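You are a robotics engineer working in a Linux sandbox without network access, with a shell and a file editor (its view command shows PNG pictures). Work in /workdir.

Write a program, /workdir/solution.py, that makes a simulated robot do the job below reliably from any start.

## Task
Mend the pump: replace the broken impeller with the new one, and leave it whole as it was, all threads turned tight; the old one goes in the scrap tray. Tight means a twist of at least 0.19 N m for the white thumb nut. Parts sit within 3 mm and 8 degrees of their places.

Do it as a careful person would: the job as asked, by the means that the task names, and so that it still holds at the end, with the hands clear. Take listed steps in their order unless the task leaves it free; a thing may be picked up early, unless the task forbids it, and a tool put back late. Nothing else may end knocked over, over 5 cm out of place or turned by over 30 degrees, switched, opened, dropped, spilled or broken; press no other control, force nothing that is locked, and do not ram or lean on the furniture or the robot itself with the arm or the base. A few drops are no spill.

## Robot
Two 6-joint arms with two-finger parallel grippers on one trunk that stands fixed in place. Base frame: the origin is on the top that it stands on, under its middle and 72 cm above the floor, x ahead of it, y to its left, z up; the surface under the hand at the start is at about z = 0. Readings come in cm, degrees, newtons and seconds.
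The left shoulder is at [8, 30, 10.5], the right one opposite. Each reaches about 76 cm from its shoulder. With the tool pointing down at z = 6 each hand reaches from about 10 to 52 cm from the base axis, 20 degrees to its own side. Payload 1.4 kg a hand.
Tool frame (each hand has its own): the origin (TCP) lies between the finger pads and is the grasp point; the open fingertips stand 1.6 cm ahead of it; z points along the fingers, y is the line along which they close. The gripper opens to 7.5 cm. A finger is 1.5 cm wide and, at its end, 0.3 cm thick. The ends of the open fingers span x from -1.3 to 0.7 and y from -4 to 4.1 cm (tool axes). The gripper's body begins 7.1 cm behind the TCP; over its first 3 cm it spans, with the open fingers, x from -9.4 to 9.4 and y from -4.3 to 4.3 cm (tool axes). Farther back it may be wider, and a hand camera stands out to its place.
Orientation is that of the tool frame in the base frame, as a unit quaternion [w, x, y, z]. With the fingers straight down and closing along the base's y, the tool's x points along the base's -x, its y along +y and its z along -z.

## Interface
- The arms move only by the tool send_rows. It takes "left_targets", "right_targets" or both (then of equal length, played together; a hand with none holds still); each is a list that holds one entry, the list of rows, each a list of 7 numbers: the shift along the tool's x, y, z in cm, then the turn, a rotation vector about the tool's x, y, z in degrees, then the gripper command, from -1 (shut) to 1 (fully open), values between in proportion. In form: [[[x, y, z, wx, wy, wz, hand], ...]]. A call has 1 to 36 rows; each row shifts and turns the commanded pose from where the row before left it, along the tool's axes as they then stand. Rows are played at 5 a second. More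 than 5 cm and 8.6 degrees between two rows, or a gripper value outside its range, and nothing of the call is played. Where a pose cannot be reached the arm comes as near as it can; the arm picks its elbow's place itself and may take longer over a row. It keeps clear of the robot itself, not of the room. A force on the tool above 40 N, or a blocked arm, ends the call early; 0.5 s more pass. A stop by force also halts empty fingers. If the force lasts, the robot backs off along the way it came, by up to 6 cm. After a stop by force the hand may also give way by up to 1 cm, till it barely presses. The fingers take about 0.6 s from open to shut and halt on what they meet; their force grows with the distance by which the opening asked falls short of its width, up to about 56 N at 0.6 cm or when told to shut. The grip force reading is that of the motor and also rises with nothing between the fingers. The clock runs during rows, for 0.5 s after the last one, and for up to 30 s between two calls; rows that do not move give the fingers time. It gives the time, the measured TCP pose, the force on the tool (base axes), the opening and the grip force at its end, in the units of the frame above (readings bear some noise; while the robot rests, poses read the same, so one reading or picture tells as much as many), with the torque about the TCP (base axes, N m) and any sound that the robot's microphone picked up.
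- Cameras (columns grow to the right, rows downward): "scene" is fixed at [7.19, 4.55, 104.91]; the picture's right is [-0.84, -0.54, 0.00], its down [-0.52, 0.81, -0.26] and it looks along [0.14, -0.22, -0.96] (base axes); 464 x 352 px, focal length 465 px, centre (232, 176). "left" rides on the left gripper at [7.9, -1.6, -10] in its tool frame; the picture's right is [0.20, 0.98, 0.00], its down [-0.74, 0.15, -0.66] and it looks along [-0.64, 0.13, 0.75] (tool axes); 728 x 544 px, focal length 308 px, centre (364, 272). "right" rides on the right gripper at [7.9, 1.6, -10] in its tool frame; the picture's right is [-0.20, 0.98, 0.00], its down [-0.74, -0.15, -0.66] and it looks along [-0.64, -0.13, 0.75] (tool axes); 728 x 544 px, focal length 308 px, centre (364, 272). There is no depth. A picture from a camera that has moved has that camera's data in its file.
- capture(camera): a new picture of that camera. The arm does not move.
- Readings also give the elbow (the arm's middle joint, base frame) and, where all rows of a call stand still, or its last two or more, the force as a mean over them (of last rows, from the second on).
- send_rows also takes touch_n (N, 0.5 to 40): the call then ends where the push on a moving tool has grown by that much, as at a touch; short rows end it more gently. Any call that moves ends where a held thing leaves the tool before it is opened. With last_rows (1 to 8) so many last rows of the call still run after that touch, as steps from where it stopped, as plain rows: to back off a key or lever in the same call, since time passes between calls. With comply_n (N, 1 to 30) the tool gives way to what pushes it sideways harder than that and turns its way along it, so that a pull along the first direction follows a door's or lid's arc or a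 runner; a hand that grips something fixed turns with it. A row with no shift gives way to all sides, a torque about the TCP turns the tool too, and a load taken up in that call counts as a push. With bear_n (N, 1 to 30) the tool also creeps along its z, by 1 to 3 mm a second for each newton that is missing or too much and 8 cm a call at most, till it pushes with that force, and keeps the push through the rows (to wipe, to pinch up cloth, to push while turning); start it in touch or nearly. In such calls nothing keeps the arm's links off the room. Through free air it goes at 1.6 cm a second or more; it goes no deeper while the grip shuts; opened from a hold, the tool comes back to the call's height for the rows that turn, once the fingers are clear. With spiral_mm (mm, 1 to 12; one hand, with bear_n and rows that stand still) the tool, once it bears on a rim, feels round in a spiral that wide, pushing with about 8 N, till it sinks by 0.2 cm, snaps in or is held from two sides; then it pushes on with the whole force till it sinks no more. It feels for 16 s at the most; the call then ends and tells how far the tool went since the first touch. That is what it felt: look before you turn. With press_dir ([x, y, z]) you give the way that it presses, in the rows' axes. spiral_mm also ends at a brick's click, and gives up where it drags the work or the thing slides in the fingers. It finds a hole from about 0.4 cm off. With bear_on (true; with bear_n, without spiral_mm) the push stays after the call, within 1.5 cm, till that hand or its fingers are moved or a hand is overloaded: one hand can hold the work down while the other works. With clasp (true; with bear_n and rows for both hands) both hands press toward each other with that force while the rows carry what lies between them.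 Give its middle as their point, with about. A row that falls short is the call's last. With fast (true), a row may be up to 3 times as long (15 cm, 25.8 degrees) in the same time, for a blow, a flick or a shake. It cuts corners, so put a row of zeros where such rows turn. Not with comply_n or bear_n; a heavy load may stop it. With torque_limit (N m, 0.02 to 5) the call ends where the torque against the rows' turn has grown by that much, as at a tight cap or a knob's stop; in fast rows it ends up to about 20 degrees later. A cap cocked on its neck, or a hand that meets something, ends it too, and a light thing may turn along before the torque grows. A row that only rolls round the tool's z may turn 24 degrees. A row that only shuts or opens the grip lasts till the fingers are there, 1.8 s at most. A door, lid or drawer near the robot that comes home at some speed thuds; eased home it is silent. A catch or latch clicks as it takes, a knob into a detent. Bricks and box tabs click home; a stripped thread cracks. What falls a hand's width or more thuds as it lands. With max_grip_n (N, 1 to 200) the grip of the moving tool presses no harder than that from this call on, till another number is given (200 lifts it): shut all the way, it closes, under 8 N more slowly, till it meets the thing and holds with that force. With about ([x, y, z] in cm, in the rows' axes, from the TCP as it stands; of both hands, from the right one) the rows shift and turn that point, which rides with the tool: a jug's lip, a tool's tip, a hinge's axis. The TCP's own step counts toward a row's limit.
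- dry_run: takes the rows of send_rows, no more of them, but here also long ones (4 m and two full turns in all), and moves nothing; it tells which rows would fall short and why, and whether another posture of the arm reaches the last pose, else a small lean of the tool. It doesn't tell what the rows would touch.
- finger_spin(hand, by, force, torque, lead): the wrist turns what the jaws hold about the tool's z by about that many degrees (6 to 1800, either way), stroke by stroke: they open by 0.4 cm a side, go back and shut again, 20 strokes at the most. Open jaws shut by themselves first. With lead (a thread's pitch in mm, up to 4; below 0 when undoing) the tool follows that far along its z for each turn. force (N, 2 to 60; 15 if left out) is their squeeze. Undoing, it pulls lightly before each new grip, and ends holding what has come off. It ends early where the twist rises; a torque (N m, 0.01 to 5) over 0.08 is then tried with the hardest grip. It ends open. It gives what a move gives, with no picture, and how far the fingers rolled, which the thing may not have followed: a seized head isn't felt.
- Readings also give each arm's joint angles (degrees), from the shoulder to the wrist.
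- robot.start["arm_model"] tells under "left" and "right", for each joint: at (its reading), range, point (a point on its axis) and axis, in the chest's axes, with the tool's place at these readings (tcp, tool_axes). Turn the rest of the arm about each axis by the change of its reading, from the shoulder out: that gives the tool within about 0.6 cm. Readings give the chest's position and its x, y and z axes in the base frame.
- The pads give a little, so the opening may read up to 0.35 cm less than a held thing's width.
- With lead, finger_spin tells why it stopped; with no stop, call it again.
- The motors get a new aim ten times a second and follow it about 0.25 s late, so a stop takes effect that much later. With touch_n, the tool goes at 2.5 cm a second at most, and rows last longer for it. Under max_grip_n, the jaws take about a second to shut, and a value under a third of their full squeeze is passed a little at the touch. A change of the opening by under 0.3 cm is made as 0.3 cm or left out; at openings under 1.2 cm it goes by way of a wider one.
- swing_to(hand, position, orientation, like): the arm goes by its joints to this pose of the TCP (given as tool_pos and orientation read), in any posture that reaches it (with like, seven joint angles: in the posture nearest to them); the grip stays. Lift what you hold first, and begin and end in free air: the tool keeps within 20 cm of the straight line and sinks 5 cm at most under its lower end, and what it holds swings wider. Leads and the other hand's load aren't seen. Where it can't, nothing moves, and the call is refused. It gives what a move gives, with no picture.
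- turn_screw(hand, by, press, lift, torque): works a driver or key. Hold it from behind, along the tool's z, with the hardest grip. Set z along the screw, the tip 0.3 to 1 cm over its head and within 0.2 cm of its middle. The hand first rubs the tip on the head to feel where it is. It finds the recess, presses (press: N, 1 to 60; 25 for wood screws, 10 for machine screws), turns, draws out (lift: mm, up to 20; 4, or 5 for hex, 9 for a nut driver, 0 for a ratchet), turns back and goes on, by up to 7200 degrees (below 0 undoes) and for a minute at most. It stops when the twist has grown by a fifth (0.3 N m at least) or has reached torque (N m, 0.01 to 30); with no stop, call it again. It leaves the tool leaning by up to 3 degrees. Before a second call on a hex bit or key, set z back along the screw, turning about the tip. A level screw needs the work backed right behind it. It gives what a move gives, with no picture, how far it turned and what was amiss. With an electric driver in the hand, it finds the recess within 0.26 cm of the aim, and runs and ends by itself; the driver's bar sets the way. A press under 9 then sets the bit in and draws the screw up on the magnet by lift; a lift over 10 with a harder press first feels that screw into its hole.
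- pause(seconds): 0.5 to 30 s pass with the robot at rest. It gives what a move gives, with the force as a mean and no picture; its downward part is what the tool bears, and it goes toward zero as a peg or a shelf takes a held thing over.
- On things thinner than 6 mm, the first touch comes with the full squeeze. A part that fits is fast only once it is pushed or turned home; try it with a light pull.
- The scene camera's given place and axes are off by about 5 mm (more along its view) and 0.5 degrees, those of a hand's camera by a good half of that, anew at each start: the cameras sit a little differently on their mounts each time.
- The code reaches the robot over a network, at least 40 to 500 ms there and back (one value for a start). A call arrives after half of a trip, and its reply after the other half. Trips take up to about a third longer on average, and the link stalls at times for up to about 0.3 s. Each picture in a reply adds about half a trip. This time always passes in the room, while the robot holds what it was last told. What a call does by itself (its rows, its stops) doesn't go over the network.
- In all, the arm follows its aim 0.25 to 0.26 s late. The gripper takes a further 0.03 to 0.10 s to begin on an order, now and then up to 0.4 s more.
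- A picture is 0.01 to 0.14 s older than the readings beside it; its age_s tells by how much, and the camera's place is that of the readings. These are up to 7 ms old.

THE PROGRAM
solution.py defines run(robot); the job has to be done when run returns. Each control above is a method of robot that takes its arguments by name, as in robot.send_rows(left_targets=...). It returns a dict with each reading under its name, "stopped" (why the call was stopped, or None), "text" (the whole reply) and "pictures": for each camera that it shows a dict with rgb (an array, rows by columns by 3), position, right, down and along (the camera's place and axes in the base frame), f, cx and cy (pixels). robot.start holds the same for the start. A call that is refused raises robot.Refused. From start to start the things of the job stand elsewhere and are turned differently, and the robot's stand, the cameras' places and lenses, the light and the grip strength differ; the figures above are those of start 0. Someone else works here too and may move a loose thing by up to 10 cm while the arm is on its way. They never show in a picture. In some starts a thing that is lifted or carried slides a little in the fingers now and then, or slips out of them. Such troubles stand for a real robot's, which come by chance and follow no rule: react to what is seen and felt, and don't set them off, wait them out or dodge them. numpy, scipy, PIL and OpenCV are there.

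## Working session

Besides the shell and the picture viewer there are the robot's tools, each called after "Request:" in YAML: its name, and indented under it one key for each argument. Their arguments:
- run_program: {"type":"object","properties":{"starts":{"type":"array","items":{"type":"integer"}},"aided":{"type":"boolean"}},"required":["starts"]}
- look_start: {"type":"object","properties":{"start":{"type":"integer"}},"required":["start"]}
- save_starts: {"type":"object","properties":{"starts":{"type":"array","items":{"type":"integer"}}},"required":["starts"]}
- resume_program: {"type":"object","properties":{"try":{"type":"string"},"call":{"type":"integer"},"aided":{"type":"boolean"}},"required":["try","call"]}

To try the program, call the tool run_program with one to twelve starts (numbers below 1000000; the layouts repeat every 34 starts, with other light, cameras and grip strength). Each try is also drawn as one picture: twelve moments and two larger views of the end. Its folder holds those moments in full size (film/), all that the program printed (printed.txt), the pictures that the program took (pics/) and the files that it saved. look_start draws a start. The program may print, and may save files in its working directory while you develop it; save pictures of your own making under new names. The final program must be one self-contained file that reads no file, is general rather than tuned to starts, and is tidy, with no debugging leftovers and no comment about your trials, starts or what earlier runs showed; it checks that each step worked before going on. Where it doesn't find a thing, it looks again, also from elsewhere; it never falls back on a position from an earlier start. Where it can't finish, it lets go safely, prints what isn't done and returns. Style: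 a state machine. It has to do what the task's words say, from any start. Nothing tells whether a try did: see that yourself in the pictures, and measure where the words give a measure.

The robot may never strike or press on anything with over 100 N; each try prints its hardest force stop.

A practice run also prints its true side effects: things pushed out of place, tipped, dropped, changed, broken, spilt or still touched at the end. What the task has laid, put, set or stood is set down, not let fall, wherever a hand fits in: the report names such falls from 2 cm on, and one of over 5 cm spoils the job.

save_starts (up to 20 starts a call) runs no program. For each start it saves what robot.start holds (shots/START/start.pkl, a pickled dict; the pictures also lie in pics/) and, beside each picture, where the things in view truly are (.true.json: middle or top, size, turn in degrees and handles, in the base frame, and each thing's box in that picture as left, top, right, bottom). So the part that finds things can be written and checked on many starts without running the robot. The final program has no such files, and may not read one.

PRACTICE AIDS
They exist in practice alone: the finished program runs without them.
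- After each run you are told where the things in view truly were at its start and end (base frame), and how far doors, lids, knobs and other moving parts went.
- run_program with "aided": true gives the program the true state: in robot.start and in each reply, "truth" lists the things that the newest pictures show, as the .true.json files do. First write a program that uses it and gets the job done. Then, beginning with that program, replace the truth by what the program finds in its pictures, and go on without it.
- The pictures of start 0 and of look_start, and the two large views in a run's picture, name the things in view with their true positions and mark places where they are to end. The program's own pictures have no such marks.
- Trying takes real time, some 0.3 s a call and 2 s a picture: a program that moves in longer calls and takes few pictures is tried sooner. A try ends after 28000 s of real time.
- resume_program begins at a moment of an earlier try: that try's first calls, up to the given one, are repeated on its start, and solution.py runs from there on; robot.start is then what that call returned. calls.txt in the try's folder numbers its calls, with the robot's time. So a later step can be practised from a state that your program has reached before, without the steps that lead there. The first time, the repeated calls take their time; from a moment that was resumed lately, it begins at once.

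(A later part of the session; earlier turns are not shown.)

```bash
cd /workdir && cat src/e_bench.py
```

```text
# ---------------------------------------------------------------- the bench

class Part:
    """A loose part: its looks, how it is gripped and fitted, and where it is."""

    def __init__(self, name, outline, seat, radius, height, width, hold, entry, inside, period, yaws=(0,), tilts=(0,), warmth=0):
        self.name, self.outline = name, outline
        self.seat = seat      # its pose in the pump
        self.radius, self.height = radius, height
        self.width = width    # of the piece that the fingers grip
        self.hold = hold      # the height of the fingertips over its foot
        self.entry = entry    # how far over its seat it meets its stud or shaft,
        self.inside = inside  # and under which height it counts as on it
        self.period = period  # the turn after which it fits again
        self.yaws = yaws      # the turns at which it looks different
        self.tilts = tilts    # those at which it may come to rest after a fall
        self.warmth = warmth  # by how much its colour is warmer or colder than the table's, at the least
        self.small = radius < 2
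        self.leeway = (1, 1, 0.05, 0.3, 0.3, 10) if self.small else (1, 1, 0.3, 1.5, 1.5, 5)  # for fits on a floor
        self.fitted = True
        self.missed = False   # the fingers or the camera did not find it there
        self.proud = 0.0      # how far it was seen to stand over its seat
        self.undone = 0.0     # how far a nut is turned off its seat
        self.berth = None     # the spot on the table that is kept free for it
        self.place = None     # its pose while it lies on the bench
        self.lost = False     # it is not at that place, and has to be looked for
        self.fallen = False   # it may lie there any way up
        self.gripped = None   # its pose in the tool's axes as it was gripped,
        self.held = None      # and as it was last seen there
        self.misjudged = 0.0  # how much higher it sits in the fingers than pictures show
        self.tried = []       # the ways in which the hand has failed to get it

    @property
    def spot(self):
        return apply(self.place, self.outline.middle)[:2]

    @property
    def standing(self):
        return tilt_of(self.place) < 30

    @property
    def bulk(self):
        return [(0, 0, self.radius, 0, 1.0), (0, 0, self.width / 2, 0, self.height)]

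    def lowest(self, place):
        return float(min(apply(place, self.outline.points)[:, 2].min(), place[2, 3]))

    def attitudes(self, tilt):
        """The poses in which it lies on a floor at this tilt, with its middle over the origin."""
        yaws = range(0, 360, 20) if 0 < tilt < 180 else yaw_of(self.place) + np.array(self.yaws)
        tipped = pose(turn=(0, tilt, 0)) @ upright(0, 0, 0, -30 if tilt else 0)  # between two lugs or vanes
        places = [turn @ tipped @ pose(-self.outline.middle) for turn in turned(yaws)]
        return [shifted(place, (0, 0, -self.lowest(place))) for place in places]

    def grasp(self, yaw, lift=0.0):
        """The tool pose at which it is gripped where it stands, or this far over that."""
        return self.place @ gripping(0, 0, self.hold + lift, yaw - yaw_of(self.place))


class Tray:
    """A square tray, known by its colour."""

    FLOOR = 0.4

    def __init__(self, name, height, coloured):
        self.name, self.height, self.coloured = name, height, coloured
        self.place = None

    def find(self, view):
        """Look in a picture for a square of the tray's colour with bare table round it; whether it was found."""
        def cells(xs, ys):
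            return np.stack(np.meshgrid(np.arange(*xs, 0.5), np.arange(*ys, 0.5), [0.7 * self.height]), -1)[:, :, 0]

        spots = cells((-2, 55), (-64, 64))
        red, blue = view.hues(spots).transpose(2, 0, 1)
        own = self.coloured(red, blue) & (np.linalg.norm(spots - view.eye, axis=2) < 1.8 * view.eye[2])
        evidence = np.where(own, 1.0, -1.0 * (red - blue > 0.4))
        matches = []
        for turn in turned(range(0, 90, 5)):
            beyond = outside_box(turn, cells((-12, 12.5), (-12, 12.5)), 7, 7)
            match = cv2.filter2D(evidence, -1, np.where(beyond < 0, 1.0, -1.0 * (beyond < 1.5))) / (beyond < 0).sum()
            matches.append((match.max(), shifted(turn, spots.reshape(-1, 3)[match.argmax()] * (1, 1, 0))))
        score, place = max(matches, key=lambda match: match[0])
        share = own[outside_box(place, spots, 7, 7) < 0].mean()
        log(self.name, (round(float(score), 2), round(float(share), 2), place))
        found = score > 0.58 and share > 0.38
        if found:
            self.place = place
        return found

    def holds(self, part):
        """Whether the part lies flat in the tray."""
        return outside_box(self.place, (*part.spot, 0), 4.5, 4.5) < 0 and tilt_of(part.place) < 10


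def is_red(red, blue):
    return (red > 0.28) & (red + blue > 0.2)


def is_blue(red, blue):
    return (blue > 0) & (blue - red > 0.13) & (red < -0.08)


class Bench:
    """What stands on the table, and the room that it leaves for a hand."""

    FIXTURES = [(0, 0, 2.2, 0, 100), (0, 0, 5, 0, 8), (6, -30, 7.5, 0, 14), (6, 30, 7.5, 0, 14)]  # the mast, the arms' feet

    def __init__(self):
        self.pump = self.leaflet = self.shelf = None
        self.scrap = Tray("scrap tray", 2.5, is_red)
        self.spares = Tray("spares tray", 1.2, is_blue)
        self.nuts = [Part(f"thumb nut {k + 1}", nut_outline(), upright(*stud, NUT_SEAT), radius=1.3, height=1.5,
                          width=2.4, hold=0.45, entry=0.8, inside=0.7, period=30, tilts=(0, 38, 90, 180), warmth=-0.3)
                     for k, stud in enumerate(STUDS)]
        self.cover = Part("cover", cover_outline(), upright(0, 0, COVER_SEAT), radius=6.4, height=4.2,
                          width=3.4, hold=1.3, entry=1.4, inside=1.1, period=360, yaws=range(-60, 60, 5), tilts=(0, 123))
        self.cap = Part("cap", cap_outline(), upright(0, 0, CAP_SEAT), radius=0.9, height=1.5,
                        width=1.6, hold=0.3, entry=0.8, inside=0.5, period=360, tilts=(0, 90, 180), warmth=0.5)
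        self.old, self.new = (Part(name, impeller_outline(vanes), upright(0, 0, IMPELLER_SEAT), radius=2.9, height=3.0,
                                   width=1.65, hold=1.6, entry=3.8, inside=3.5, period=60, yaws=yaws, tilts=(0, 131))
                              for name, vanes, yaws in (("old impeller", (), (0,)),
                                                        ("new impeller", range(30, 360, 60), range(-30, 30, 10))))
        self.new.fitted = False
        self.parts = [*self.nuts, self.cover, self.cap, self.old, self.new]

    # ---- looks

    def pump_outline(self):
        shape = body_outline(not self.cover.fitted)
        for part in self.parts:
            if part.fitted:
                shape.join(part.outline, part.seat, edges=part is self.cover or part in self.nuts)
        return shape

    def find_pump(self, view):
        """Look for the pump in a picture of the whole table; whether it was found."""
        fits = view.hunt(self.pump_outline(), grid((12, 44), (-32, 32), 8), 8, turned(range(0, 360, 10)),
                         (1, 1, 0.5, 0.7, 0.7, 4), 12)
        log("scene pump", [(round(fit.score, 2), f6(fit.place)) for fit in fits[:1]])
        expected = bool(fits) and self.pump is not None and norm((fits[0].place - self.pump)[:2, 3]) < 12
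        found = bool(fits) and fits[0].score > (0.38 if expected else 0.55)
        if found:
            self.pump = upright(*fits[0].place[:2, 3], 0, yaw_of(fits[0].place))
        return found

    def find_leaflet(self, view):
        """Look for the leaflet that stands behind the pump; whether it was found."""
        spots = [] if self.pump is None else grid((38, 62), self.pump[1, 3] + np.array([-9, 9]), 6)
        fits = view.hunt(leaflet_outline(), spots, 6, turned(range(-24, 25, 3)), (1, 1, 0.3, 0.5, 0.5, 3), 8)
        log("scene leaflet", [(round(fit.score, 2), f6(fit.place)) for fit in fits[:1]])
        found = bool(fits) and fits[0].score > 0.5
        if found:
            self.leaflet = upright(*fits[0].place[:2, 3], 0, yaw_of(fits[0].place))
        return found

    def hides(self, view, points):
        """Which of these points near the table lie behind the pump or the leaflet."""
        behind = self.off_leaflet(points) < -0.5
        points, eye = (apply(inv(self.pump), p) for p in (points, view.eye))
        return behind | behind_cylinders(points, eye, self.pump_outline().solids) & (points[:, 2] < 4.5)

    def is_part(self, view, part, fit):
        """Whether a fit is a good one of this part, rather than of another, of a drawing or of the table's grain."""
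        middle = apply(fit.place, part.outline.middle)
        alike = [p for p in self.parts if p is not part and not p.lost and p.radius > part.radius - 1]
        places = [(p, self.pump @ p.seat if p.fitted else p.place) for p in alike]
        if any(place is not None and norm(apply(place, p.outline.middle) - middle) < 1.5 for p, place in places):
            return False
        if fit.score < 0.55 or fit.count < 0.3 * len(part.outline.points) or view.filled(part.outline, fit.place) > 0.8:
            return False
        aloft = part.lowest(fit.place) > 2.5 and norm(middle[:2] - self.pump[:2, 3]) > 7
        if aloft or self.hides(view, [middle])[0]:
            return False
        table = np.array([s for s in grid((2, 50), (-56, 56), 4) if self.elbow_room(s[:2]) > 0.5])
        table = table[view.shows(table)]
        if not part.warmth or len(table) < 3:
            return True
        face = [middle + view.camera[:3, :2] @ polar(share * part.radius, angle)
                for share in (0.4, 0.7) for angle in range(0, 360, 20)]
        warmer = view.hues(face) @ (1, -1) - np.percentile(view.hues(table) @ (1, -1), 75)
        log("  warmth", np.percentile(warmer, (20, 50, 80)).round(2))
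        return np.mean(warmer / part.warmth > 1) > 0.2  # glare and shade hide the colour of the rest

    # ---- room

    def place_shelf(self):
        """A shelf overhangs the table to the left of the job's things; work out its near corner from them."""
        marks = ((self.leaflet, (-22.6, 36.5)), (self.spares.place, (0.7, 9.5)), (self.scrap.place, (1.5, 63.5)))
        if self.spares.place is not None or self.scrap.place is not None:
            corners = [place[:2, 3] + step for place, step in marks if place is not None]
            self.shelf = np.array([*np.mean(corners, 0), 33.0])

    def shelf_room(self, spheres):
        return float((np.linalg.norm(np.maximum(self.shelf - spheres[:, :3], 0), axis=1) - spheres[:, 3]).min())

    def off_leaflet(self, points):
        """How far each point lies in front of the leaflet, or beside it."""
        x, y, z = apply(inv(self.leaflet), points).T
        return np.maximum(0.47 * z - 0.88 * x, np.abs(y) - 21)

    def headroom(self, tool):
        """How far the hand's body stays from the table, the pump, the leaflet, the mast and the arms' feet."""
        points = apply(tool, HAND)
        pump = [(*self.pump[:2, 3], radius, -99, top) for radius, top in ((2.0, 12.1), (6.8, 10), (8.8, 7.5), (999, 0))]
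        return float(min(clear_of(pump + self.FIXTURES, points).min(), self.off_leaflet(points).min() - 0.5))

    def snags(self, points, gap):
        """How many of these points come nearer than gap to anything that stands on the table."""
        outlet = [(0, y, 1.1, 5.3, 7.6) for y in (-5, -6.4)]
        things = [(self.pump, self.pump_outline().solids + outlet), (np.eye(4), self.FIXTURES)]
        things += [(part.place, part.bulk) for part in self.parts if part.place is not None]
        gaps = [clear_of(solids, apply(inv(place), points)) for place, solids in things]
        for place, halves, top in ((self.pump, (8.4, 6.67), 0.75), (self.pump @ pose((2.2, 0, 0)), (5.2, 3), 5)):
            gaps.append(np.maximum(outside_box(place, points, *halves), points[:, 2] - top))  # base plate and motor
        for tray in (self.scrap, self.spares):
            gaps.append(np.maximum(np.abs(outside_box(tray.place, points, 6.8, 6.8)) - 0.5, points[:, 2] - tray.height))
        return int((np.min([*gaps, self.off_leaflet(points)], 0) < gap).sum())

    def elbow_room(self, spot, ignore=None):
        """How far a spot on the table lies from everything that stands there or is to lie there."""
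        boxes = [(self.leaflet @ pose((10, 0, 0)), 11, 22), (self.pump, 8.5, 7.5), (self.scrap.place, 7, 7),
                 (self.spares.place, 7, 7), (pose((6, -30, 0)), 6, 11), (pose((6, 30, 0)), 6, 11)]
        gaps = [norm(spot) - 6] + [outside_box(place, (*spot, 0), *halves) for place, *halves in boxes]
        for part in self.parts:
            taken = part.berth if part.place is None else part.spot
            if taken is not None and part is not ignore:
                gaps.append(norm(spot - taken) - part.radius)
        return float(min(gaps))

    def floor(self, spot):
        """The height of what a part lies on at this spot."""
        point = (*spot[:2], 0)
        in_pump = apply(inv(self.pump), point)[:2]
        if min(norm(in_pump - stud) for stud in STUDS) < 0.6:
            return NUT_SEAT + 0.6
        if norm(in_pump) < 4:
            return NUT_SEAT if self.cover.fitted else IMPELLER_SEAT + 0.7 * (self.old.fitted or self.new.fitted)
        if any(outside_box(tray.place, point, 6.7, 6.7) < 0 for tray in (self.scrap, self.spares)):
            return Tray.FLOOR
        return 0.75 if outside_box(self.pump, point, 8.4, 6.67) < 0 else 0.0

    def passing_height(self, spot):
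        """The height at which fingertips, or the foot of what they hold, pass over a spot."""
        return float(np.interp(norm(spot - self.pump[:2, 3]), (13, 19), (self.ceiling, 6.0)))

    @property
    def ceiling(self):
        return 13.5 if self.cover.fitted else 13.0


def clear_of(solids, points):
    """How far each point lies from the nearest of these upright cylinders (x, y, radius, low, high)."""
    x, y, z = points.T
    return np.min([np.max([np.hypot(x - a, y - b) - radius, low - z, z - high], 0)
                   for a, b, radius, low, high in solids], 0)


def apart(spheres, others):
    return float((cdist(spheres[:, :3], others[:, :3]) - spheres[:, 3:] - others[:, 3]).min(initial=99))


def outside_box(place, points, half_x, half_y):
    beyond = np.abs(apply(inv(place), points))[..., :2] - (half_x, half_y)
    return np.linalg.norm(np.maximum(beyond, 0), axis=-1) + np.minimum(beyond.max(-1), 0)


def levelled(place, height):
    """The upright pose with the same turn and the same point at this height."""
    x, y, z = apply(place, (0, 0, height))
    return upright(x, y, z - height, yaw_of(place))
```

```bash
cd /workdir && cat src/f1_mover.py
```

```text
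# ---------------------------------------------------------------- getting about

class Mover:
    """An arm at the bench: it finds its way between the things there, and keeps the pump in sight."""

    ROLLS = (0, 20, -20, 40, -40, 60, -60, 80, -80, 100, -100)

    def __init__(self, arm, bench):
        self.arm, self.bench = arm, bench
        self.load = None
        self.other = None  # the other arm, which is parked while this one works
        self.folded = tilt_of(arm.read @ FLIP) > 45
        self.parked = False
        self.waiting = np.zeros((0, 4))  # the spheres that this arm takes up while the other one works

    @property
    def grip(self):
        """The upright frame between the fingertips."""
        return self.arm.tool @ inv(LEANING)

    @property
    def hang(self):
        """How far the load hangs under the fingertips."""
        return max(self.load.hold, -self.load.lowest(LEANING @ self.load.held)) if self.load else 0.0

    def outward(self, spot):
        return bearing(np.asarray(spot)[:2] - self.arm.base)

    # ---- reach

    def room(self, tool, obstacle):
        """How far the arm stays from the shelf, and from an obstacle, at a tool pose; below 0 if it cannot be there."""
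        arm, bench = self.arm, self.bench
        joints = arm.attains(tool, 4) if bench.headroom(tool) > 1.0 else None
        if joints is None:
            return -9.0
        body = arm.body(joints)
        return min(bench.shelf_room(body), apart(body, obstacle))

    def is_free(self, tool):
        return self.room(tool, self.other.waiting) > 2.2

    def can_reach(self, spot, heights, yaw, lean=15):
        return all(self.is_free(gripping(*spot[:2], z, yaw, lean)) for z in heights)

    def best_yaw(self, spot, heights, rolls=ROLLS):
        yaws = (self.outward(spot) + roll for roll in rolls)
        return next((yaw for yaw in yaws if self.can_reach(spot, heights, yaw)), None)

    def heights_at(self, spot, part):
        """The least and greatest height of the fingertips as they take or leave a part at this spot."""
        return self.bench.floor(spot) + part.hold, self.bench.passing_height(spot) + part.hold

    def reaches(self, spot, part):
        return self.best_yaw(spot, self.heights_at(spot, part)) is not None

    # ---- moving

    def check_grip(self):
        """Notice if the load is lost."""
        if self.load and self.arm.gap < self.load.width - 0.7:
            log("dropped", self.arm)
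            part, self.load = self.load, None
            part.place = levelled(self.arm.tool @ part.held, 0)
            part.lost = part.fallen = True
            raise Trouble(f"the {part.name} slipped out of the fingers")

    def move(self, *steps, **options):
        """Play the steps; gives why it stopped, or None."""
        self.parked = False
        stop = self.arm.go(*steps, **options)
        self.check_grip()
        return stop

    def glide(self, *steps, **options):
        """Play steps that should meet nothing. What stops the left forearm is the shelf, nearer than was thought."""
        stop = self.move(*steps, **options)
        if stop:
            if "forearm" in stop and self.arm.side == "left":
                self.bench.shelf = self.bench.shelf - (1, 1.5, 0)
            raise Trouble(f"the {self.arm.side} arm was stopped: {stop}")

    def route(self, ends, pull, sway, lateness):
        """Tool poses round the arm's foot, from one end (radius, bearing, roll, height) to the other.

        Midway they are drawn in by pull and swung forward by sway; the wrist rolls early or late.
        """
        change = ends[1] - ends[0]
        length = np.hypot(abs(change[0]) + 2 * pull, np.radians(abs(change[1]) + 2 * sway) * ends[0][0])
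        path = []
        for t in np.linspace(0, 1, int(max(length / 2.5, abs(change[1] + change[2]) / 12)) + 2):
            radius, out, roll, z = ends[0] + change * (t, t, t ** lateness, t)
            out -= np.clip(out, -sway, sway) * np.sin(np.pi * t)
            spot = self.arm.base + polar(radius - pull * np.sin(np.pi * t), out)
            path.append(gripping(*spot, max(z, self.bench.passing_height(spot) + self.hang), out + roll))
        return path

    def route_end(self, tool):
        """Where a route (radius, bearing, roll, height) ends over a tool pose, or as near to that as the arm can be."""
        grip = tool @ inv(LEANING)
        radius, out = norm(grip[:2, 3] - self.arm.base), self.outward(grip[:3, 3])
        rolls = wrap(yaw_of(grip) - out) * np.linspace(1, 0, 7)
        for reach in np.linspace(radius, 30, 7):
            spot = self.arm.base + polar(reach, out)
            yaw = self.best_yaw(spot, [self.bench.passing_height(spot) + self.hang], rolls)
            if yaw is not None:
                return np.array([reach, out, yaw - out, grip[2, 3]])
        return np.array([radius, out, rolls[0], grip[2, 3]])

    def best_route(self, target):
        """The plainest route over a tool pose that is free, or else the one that is most nearly so."""
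        ends, routes = [self.route_end(self.arm.tool), self.route_end(target)], []
        for sway, lateness, pull in product((0, 20), (1, 0.5, 2), (0, 4, 8)):
            route = self.route(ends, pull, sway, lateness)
            routes.append((sum(not self.is_free(tool) for tool in route[1:-1]), route))
            if not routes[-1][0]:
                break
        return min(routes, key=lambda option: option[0])[1]

    def travel(self, target, rest=4):
        """Go up, across and down again to a tool pose."""
        path = self.best_route(target)
        self.glide(path[0], 1, *path[1:], 1, target, rest, shift=3.0, turn=14)
        self.arm.trim()
        if norm((self.arm.tool - target)[:3, 3]) > 2.5:
            raise Trouble(f"the {self.arm.side} arm was held up on its way")

    @property
    def widest(self):
        """The farthest bearing to which the raised arm may swing out."""
        arm, bench = self.arm, self.bench
        for azimuth in range(30, -60, -5):
            ray = [(*(arm.base + polar(r, -azimuth * arm.mirror)), 37, 6) for r in range(0, 40, 2)]
            if bench.shelf is None or bench.shelf_room(np.array(ray)) > 3:
                break
        return -azimuth * arm.mirror

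    def high_pose(self, inward=0, radius=17.0):
        """A pose with the hand high, turned in by this angle from the widest bearing."""
        yaw = np.clip(self.widest + inward * self.arm.mirror, -60, 60)
        return pointing_down(*(self.arm.base + polar(radius, yaw)), 15.0, yaw)

    def folded_pose(self, azimuth):
        """The arm folded as far as its readings allow, so that it passes under the shelf."""
        read = gripping(*(self.arm.base + polar(25.5, azimuth)), 11.2, azimuth, 56)
        return self.arm.correction(self.arm.solve(read)) @ read

    @property
    def rest_azimuth(self):
        """How far the folded arm swings out: not far under the shelf, where other things stand."""
        aside = self.bench.shelf[1] + 7 - self.arm.base[1] if self.arm.side == "left" else 99
        return -self.arm.mirror * float(np.degrees(np.arcsin(np.clip(aside / 25, 0, 0.5))))

    def curve(self, start, end):
        """Tool poses from one to another, round the arm's foot; the arm swings early and stretches late."""
        first, last = (upright(*self.arm.base, 0, self.outward(tool[:3, 3])) for tool in (start, end))
        near = inv(first) @ start
        change, swing = offset(near, inv(last) @ end), yaw_of(last) - yaw_of(first)
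        return [first @ upright(0, 0, 0, t * swing) @ near @ pose(t * t * change[:3], t * t * change[3:])
                for t in np.linspace(0, 1, int(abs(swing) / 7 + norm(change[:3]) / 4) + 2)[1:]]

    def swing_folded(self, azimuth):
        folded = self.folded_pose(self.outward(self.arm.tool[:3, 3]))
        self.folded = True
        self.glide(folded, *self.curve(folded, self.folded_pose(azimuth)), 2)
        self.arm.trim()

    def unfold(self):
        if self.folded:
            self.swing_folded(self.widest)
            self.glide(self.high_pose(), 2)
            self.folded = False

    def stand_by(self, inward=0, radius=17.0):
        """Take the hand to a high pose."""
        self.unfold()
        here, tool = self.arm.tool, self.high_pose(inward, radius)
        if self.arm.sightings:
            self.travel(tool)
        else:
            self.glide(shifted(here, (0, 0, max(14.5 - here[2, 3], 0))), 1, tool, 4)

    def park(self):
        """Fold the arm, and swing it out of the other one's way."""
        if not self.parked:
            if not self.folded:
                self.stand_by()
            self.swing_folded(self.rest_azimuth)
            self.parked = True

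    # ---- looking

    def check_camera(self):
        for inward, radius in ((0, 24), (15, 27), (30, 24), (45, 27)):
            if not self.arm.checked:
                self.arm.go(7.5)
                self.stand_by(inward, radius)
                self.arm.find_fingers()
        if not self.arm.checked:
            raise Trouble(f"the {self.arm.side} camera does not make out its fingers")

    def loaded(self, shape, view):
        """The pump's outline with the load in front of it."""
        if self.load:
            shape.join(self.load.outline, inv(self.bench.pump) @ view.tool @ self.load.held, edges=False)
        return shape

    def calibrate(self):
        """Learn the arm's errors, and the pump's place, from three views of the pump."""
        arm, bench = self.arm, self.bench
        arm.sightings = []
        for rolls in ((0, 20, -20, 40, -40), (-70, -50, -30), (70, 50, 30)):
            yaw = self.best_yaw(bench.pump[:2, 3], [14], rolls)
            if yaw is None:
                continue
            self.travel(gripping(*bench.pump[:2, 3], 14, yaw), 6)
            view = arm.look()
            shape = self.loaded(bench.pump_outline(), view)
            fit = view.locate(shape, bench.pump, 0.75)
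            log("first", view, fit)
            if fit.score > 0.6:
                bench.pump = levelled(arm.learn(view, shape, fit.place, 0, anchored=True), 9)
        if not arm.sightings:
            raise Moved(f"the {arm.side} camera does not find the pump")

    def see_pump(self, view=None, learn=False):
        """Update the pump's pose from a picture."""
        view, bench = view or self.arm.look(), self.bench
        shape = self.loaded(bench.pump_outline(), view)
        fit = view.locate(shape, bench.pump, 0.62)
        log("pump", view, fit)
        if fit.score < 0.52:
            raise Moved("the pump is not where it was")
        place = self.arm.learn(view, shape, fit.place, 0) if learn and fit.score > 0.7 else fit.place
        bench.pump = levelled(place, 9)

    def see_load(self, view):
        """Update how the load sits in the fingers; whether that is still much as it was gripped."""
        part = self.load
        prior = view.tool @ part.gripped
        slides = [(0, 0, z, *(view.tool[:3, 1] * angle)) for z in np.arange(part.hold - part.height, 0.5, 0.3)
                  for angle in range(-30, 31, 5)]
        depths = view.depths(apply(prior, part.outline.middle), np.linspace(-0.5, 0.5, 5))
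        firm = view.find(part.outline, prior, (0.4, 0.4, 0.4, 0.3, 0.3, 1), 10, depths)
        loose = view.find(part.outline, prior, (1, 1, 1, 8, 8, 8), 16, slides, 12)
        fit = loose if loose.support > firm.support + 0.08 else firm
        change = displacement(prior, fit.place, part.outline.middle)
        slid = fit is loose and (norm(change[:3]) > 0.8 or norm(change[3:5]) > max(4, 11 / part.outline.size))
        log("load", view, fit)
        log("slid" if slid else "  firm", (round(firm.support, 2), round(loose.support, 2), change))
        if fit.score > 0.4:
            sight = apply(fit.place, part.outline.middle) - view.eye
            part.held = inv(view.tool) @ shifted(fit.place, sight / sight[2] * part.misjudged)
        return fit.score > 0.4 and not slid

    def check_load(self):
        """Take a picture in which the load has to sit as it was gripped."""
        view = self.arm.look()
        if not self.see_load(view):
            raise Trouble(f"the {self.load.name} has slid in the fingers")
        return view
```

```bash
cd /workdir && cat src/f2_handler.py
```

```text
# ---------------------------------------------------------------- loose parts

class Way(NamedTuple):
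    """How the hand stands as it takes or leaves a part."""
    yaw: float
    lean: float

    def at(self, x, y, z):
        return gripping(x, y, z, *self)

    def about(self, part, back=0.0):
        """The tool pose with the fingers round a part, however it lies, or drawn back this far from it."""
        x, y, z = apply(part.place, (0, 0, (part.hold + part.height) / 2))
        return self.at(x, y, max(z - 0.6, part.lowest(part.place) + 0.3)) @ pose((0, 0, -back))


class Handler(Mover):
    """It also finds, picks up and sets down the parts that lie on the bench."""

    LEANS = range(-38, 43, 5)

    # ---- finding

    def make_out(self, view, part, spots, spacing, tilts):
        """The best fit of a part near any of the spots, lying at any of the tilts; None if there is none."""
        fits = [fit for tilt in tilts
                for fit in view.hunt(part.outline, spots, spacing, part.attitudes(tilt), part.leeway, 12, 3)]
        if part.small:
            fits = [view.in_depth(part.outline, fit.place, 6) for fit in fits if fit.support > 0.3]
        elif fits and fits[0].score < 0.7:
            propped = spread_over((0.3, 0.9, 1.5), range(-20, 21, 10), (-10, 0, 10))
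            fits += [view.find(part.outline, fit.place, (3, 3, 1.5, 20, 20, 10), 40, propped, 8) for fit in fits[:7:3]]
        fits.sort(key=lambda fit: 0.25 * view.filled(part.outline, fit.place) - fit.support)
        log("  made out", [(round(f.support, 2), round(view.filled(part.outline, f.place), 2), round(tilt_of(f.place)), f.place[:2, 3].round(1)) for f in fits[:6]])
        return next((fit for fit in fits if self.bench.is_part(view, part, fit)), None)

    def see_part(self, part, close=False):
        """Update the pose of a part that lies under the hand. Which way up it lies shows better from afar than close."""
        arm, bench = self.arm, self.bench
        view, floor = arm.look(), bench.floor(part.spot)
        if part.small:
            fit = view.find(part.outline, part.place, part.leeway, 50)
            if fit.score < 0.8:
                fit = best_of([fit, view.in_depth(part.outline, part.place, 30)])
        else:
            fit = view.locate(part.outline, part.place, 0.68, part.yaws if part.period < 360 else (0,))
        if not bench.is_part(view, part, fit) or (part.fallen and part.small and not close):
            tilts = sorted(part.tilts, key=lambda tilt: abs(tilt - tilt_of(part.place)))[:1 if close else None]
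            fit = self.make_out(view, part, [np.array([*part.spot, floor])], 6, tilts)
        log(part.name, view, fit)
        if fit is None:
            part.lost = part.fallen = True
            raise Lost(f"the {part.name} is not where it was")
        part.place = fit.place
        if not part.small and tilt_of(fit.place) < (5 if arm.sightings else 9) and bench.floor(part.spot) < 1:
            part.place = levelled(arm.learn(view, part.outline, fit.place, bench.floor(part.spot)), 1.5)

    def outlooks(self, centre, spots):
        """Tool poses to search round a centre from, each with how well it shows each of the spots."""
        arm = self.arm
        for radius, swing, roll, lean in product(range(16, 41, 6), range(-60, 61, 20), range(-100, 101, 50), (0, 15)):
            out = self.outward(centre) + swing
            tool = gripping(*(arm.base + polar(radius, out)), 14, out + roll, lean)
            if abs(out) < 100 and self.is_free(tool):
                view = arm.prospect(tool)
                hidden = self.bench.hides(view, spots + (0, 0, 0.5))
                whole = np.all([view.shows(spots + (*polar(2, angle), 0.5)) for angle in range(0, 360, 90)], 0)
                yield tool, (whole & ~hidden) * np.interp(np.linalg.norm(spots - view.eye, axis=1), (25, 38), (1, 0))

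    def search(self, part):
        """Look for a lost part, in the likeliest places first, till two pictures agree; whether it was found."""
        arm, bench = self.arm, self.bench
        spots = [spot for spot in grid((0, 52), (-62, 62), 4) if apply(inv(bench.leaflet), spot)[0] < 0]
        spots += [apply(bench.pump, (*spot, 0)) for spot in (*STUDS, (0, 0))]
        spots = np.array([(*spot[:2], bench.floor(spot)) for spot in spots] + [apply(bench.pump @ part.seat, (0, 0, 0.3))])

        def around(centre, reach):
            return 1 / (1 + (np.linalg.norm(spots[:, :2] - centre[:2], axis=1) / reach) ** 3)

        odds, outlooks, finds = around(part.spot, 8), list(self.outlooks(part.spot, spots)), []
        arm.go(7.5)
        for _ in range(8):
            if not outlooks:
                break
            tool, seen = max(outlooks, key=lambda outlook: odds @ outlook[1])
            outlooks = [outlook for outlook in outlooks if norm(((outlook[0] - tool) @ arm.mount)[:3, 3]) > 4]
            self.travel(tool)
            view = arm.look()
            fit = self.make_out(view, part, spots[seen > 0], 4, part.tilts)
            log("search", view, fit)
            odds *= 1 - 0.9 * seen
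            if fit:
                middle = apply(fit.place, part.outline.middle)
                alike = [find for find in finds if norm(apply(find.place, part.outline.middle) - middle) < 1.8]
                finds = [*(alike or finds), fit]
                if alike:
                    break
                odds += 3 * odds.sum() * around(middle, 2)
        if finds:
            part.place, part.lost = best_of(finds).place, False
        return bool(finds)

    # ---- picking up

    def snags(self, part, *tools):
        """How many points of the hand, opened for a part, would come close to anything at these poses."""
        return sum(self.bench.snags(np.vstack([apply(tool, points) for tool in tools]), gap)
                   for points, gap in ((finger_points(part.width + 2.6), 0.15), (HAND, 1.0)))

    def pick_yaw(self, part, for_pump=False):
        """The yaw to grip a part at from above, such that the hand can also bring it to its seat; None if there is none."""
        spot, seat = part.spot, self.bench.pump @ part.seat
        low, high = self.heights_at(spot, part)
        options = []
        for roll in range(-100, 101, 10):
            yaw = self.outward(spot) + roll
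            there = wrap(yaw + yaw_of(seat) - yaw_of(part.place) - self.outward(seat[:3, 3]), part.period)
            if part.standing and not self.snags(part, *(part.grasp(yaw, lift) for lift in (0.3, 2, 4, 6))):
                options.append((roll ** 2 + for_pump * there ** 2, yaw, self.outward(seat[:3, 3]) + there))
        at_seat = (seat[2, 3] + part.hold, self.bench.ceiling + part.hold) if for_pump and part.period == 360 else ()
        return next((yaw for _, yaw, there in sorted(options)
                     if self.can_reach(spot, (low, high), yaw) and self.can_reach(seat[:2, 3], at_seat, there)), None)

    def lies_as_thought(self, part, close=False):
        """See how a part lies; whether that is much as it was taken to lie."""
        spot, place = part.spot, part.place
        self.see_part(part, close)
        return norm(part.spot - spot) < 2.5 and tilt_of(inv(place) @ part.place) < 15

    def approach(self, part, tool):
        self.arm.go(part.width + 2.6)
        self.travel(tool)
        return self.lies_as_thought(part)

    def shut_on(self, part, place):
        """Shut the fingers on a part that lies at this pose."""
        arm = self.arm
        arm.go(0.0, 2)
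        log("shut", arm)
        part.missed, part.misjudged = abs(arm.gap - part.width) > 0.35, 0.0
        if part.missed:
            raise Trouble(f"the fingers did not get the {part.name}")
        part.held = inv(arm.tool) @ place
        part.held[1, 3] -= apply(part.held, (0, 0, part.hold + 0.6))[1]
        part.fitted = part.fallen = part.lost = False
        part.place, part.gripped, part.tried, self.load = None, part.held, [], part

    def pick_up(self, part, for_pump=True):
        """Take a part up from where it lies, upright."""
        for _ in range(12):
            yaw = self.pick_yaw(part, for_pump)
            hover = self.bench.floor(part.spot) + part.height + (1.8 if self.arm.sightings else 4)
            if yaw is None:
                self.retrieve(part)
            elif self.approach(part, gripping(*part.spot, hover, yaw)):
                break
        else:
            raise Trouble(f"the {part.name} does not stand still and upright")
        self.glide(part.grasp(yaw, part.height + 1.2 - part.hold), 1, part.grasp(yaw, 0.6), 3, shift=1)
        self.see_part(part, close=True)
        if not part.standing:
            raise Trouble(f"the {part.name} has fallen over")
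        self.arm.settle(part.grasp(yaw), 0.12, 1.0)
        self.shut_on(part, part.place)
        self.glide(shifted(self.arm.aim, (0, 0, 1.5)), 1, shift=0.75)

    def takes(self, part):
        """The ways in which the hand can take a part as it lies, each with how awkward it is."""
        if 30 < tilt_of(part.place) < 150:
            endwise = (90, 270) if abs(part.height - part.width) < 0.3 else ()
            yaws = bearing(part.place[:2, 2]) + np.array([0, 180, -20, 20, 160, 200, *endwise])
        else:
            yaws = self.outward(part.spot) + np.array(self.ROLLS)
        ways = {}
        for way in (Way(yaw, lean) for yaw in yaws for lean in self.LEANS):
            near, tool = way.about(part, 5), way.about(part)
            over = Way(way.yaw, (way.lean + 15) / 2).at(*near[:2, 3], near[2, 3] + 2)
            if self.is_free(tool) and self.is_free(near) and not self.snags(part, over, near):
                failures = sum(abs(wrap(way.yaw - yaw)) + abs(way.lean - lean) < 25 for yaw, lean in part.tried)
                ways[way] = self.snags(part, way.about(part, 2.5), shifted(tool, (0, 0, 0.3))) + 4 * failures
        return ways

    def effort(self, part):
        """How awkward it is for this arm to get a part; 0 if it can simply pick it up."""
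        return 0 if self.pick_yaw(part) is not None else 3 + min(self.takes(part).values(), default=999)

    def leaves(self, spot, part):
        """The ways in which the hand can leave a part at a spot, at the yaw that allows most."""
        def is_open(way):
            tools = [way.at(*spot, part.hold + lift) for lift in (0.2, part.height + 2)]
            return all(map(self.is_free, tools)) and not self.snags(part, *tools)

        yaws = self.outward(spot) + np.array([70, -70, 90, -90, 50, -50, 0])
        return max(([Way(yaw, lean) for lean in self.LEANS if is_open(Way(yaw, lean))] for yaw in yaws), key=len)

    def retrieve(self, part):
        """Take up a part that has fallen over or lies awkwardly, and set it down as upright as the wrist allows."""
        arm, berth, takes = self.arm, self.free_spot(part, leans=8 if part.standing else 15), self.takes(part)

        def cost(ways):
            take, leave = ways
            tilt = tilt_of(leaning(leave.lean) @ inv(take.at(0, 0, 0)) @ part.place)
            return tilt + 0.05 * abs(take.lean - 15) + 30 * takes[take]

        take, leave = min(product(takes, self.leaves(berth, part)), key=cost, default=(None, None))
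        if take is None:
            raise Trouble(f"the fingers do not get at the {part.name}")
        log("retrieve", (round(take.yaw), take.lean, takes[take], round(leave.yaw), leave.lean, round(cost((take, leave))), berth))
        with suppress(Lost):  # in the hand's shadow it may not show; then the fingers tell
            if not self.approach(part, take.about(part, 5)):
                return
        part.tried.append(take)
        near = take.about(part, 5)
        if not self.move(take.about(part), 2, shift=0.4, touch_n=7):
            arm.settle(take.about(part), 0.15, 1.5, 2)
        try:
            self.shut_on(part, part.place)
        finally:
            self.glide(*[part.width + 2.6] * (not self.load), shifted(arm.tool, (0, 0, 0.4)), near, 1, shift=1)
        foot = part.lowest(leave.at(*berth, 0) @ part.held)
        self.travel(leave.at(*berth, 2 - foot), 2)
        self.let_down(0.0)
        part.fallen, part.period = True, min(part.period, 30 if part.small else 120)

    # ---- setting down

    def free_spot(self, part, other=None, leans=0):
        """Keep a clear spot for a part that this arm reaches, best at so many leans, and also the other arm, if any."""
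        bench, workers = self.bench, [self, other] if other else [self]
        pump = bench.pump[:2, 3]

        def suits(spot):
            return (norm(spot - pump) > 13 and bench.elbow_room(spot, part) > part.radius + 0.5
                    and all(worker.reaches(spot, part) for worker in workers))

        def merit(spot):
            room = min(bench.elbow_room(spot, part) - max(part.radius, 2.5), 3.0) - 0.5 * max(16 - spot[0], 0)
            return room - 0.05 * norm(spot - pump) - 0.04 * max(abs(norm(spot - w.arm.base) - 31) for w in workers)

        def freedom(spot):
            return leans and min(len(self.leaves(spot, part)), leans)

        if part.berth is None or not suits(part.berth) or freedom(part.berth) < leans:
            spots = [spot[:2] for spot in grid((12, 47), (-46, 46), 1.5)]
            spots = [s for s in spots if norm(s - pump) > 14 and all(20 < norm(s - w.arm.base) < 48 for w in workers)]
            best = islice(filter(suits, sorted(spots, key=merit, reverse=True)), 0, 4 * leans + 1, 3)
            part.berth = max(best, key=freedom, default=None)
        if part.berth is None:
            raise Trouble(f"there is no room to lay down the {part.name}")
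        return part.berth

    def hold_over(self, spot):
        """Carry the load over a spot; gives a picture from there."""
        part = self.load
        yaw = self.best_yaw(spot, self.heights_at(spot, part))
        if yaw is None:
            raise Trouble(f"the place for the {part.name} is out of reach")
        self.travel(gripping(*spot, self.bench.floor(spot) + part.height + self.hang - part.hold + 1.0, yaw), 3)
        view = self.arm.look()
        self.see_load(view)
        return view

    def let_down(self, floor):
        """Lower the load till it touches the floor, let go and lift the hand."""
        part, arm = self.load, self.arm
        for _ in range(3):
            foot = part.lowest(arm.tool @ part.held) - floor
            stop = self.move(shifted(arm.aim, (0, 0, -max(foot, 0) - 0.8)), 2, shift=0.15, touch_n=6)
            log("touch", arm)
            if stop and part.lowest(arm.tool @ part.held) < floor + 0.7:
                break
        part.place, self.load = levelled(arm.tool @ part.held, part.outline.middle[2]), None
        part.place[2, 3] = np.clip(part.place[2, 3], floor - 0.25, floor + 0.25)
        arm.go(part.width + 1.6, 1, shifted(arm.aim, (0, 0, part.height - part.hold + 1.2)), 4, shift=1.5)

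    def set_down(self, spot):
        """Stand the load, which is held over this spot, on it, and see that it is there."""
        part, arm, floor = self.load, self.arm, self.bench.floor(spot)
        facing = yaw_of(arm.tool @ part.held)
        tools = (upright(*spot, floor, facing + roll) @ inv(part.held) for roll in self.ROLLS)
        level = next(filter(self.is_free, tools), None)
        if level is None:
            part.fallen = True
        else:
            self.glide(shifted(level, (0, 0, 1.2)), 1, shift=1)
        self.let_down(floor)
        self.see_part(part)

    def lay_down(self, other=None):
        """Set the load down on the table, where this arm and the other one, if any, can reach it."""
        spot = self.free_spot(self.load, other)
        self.hold_over(spot)
        self.set_down(spot)
```

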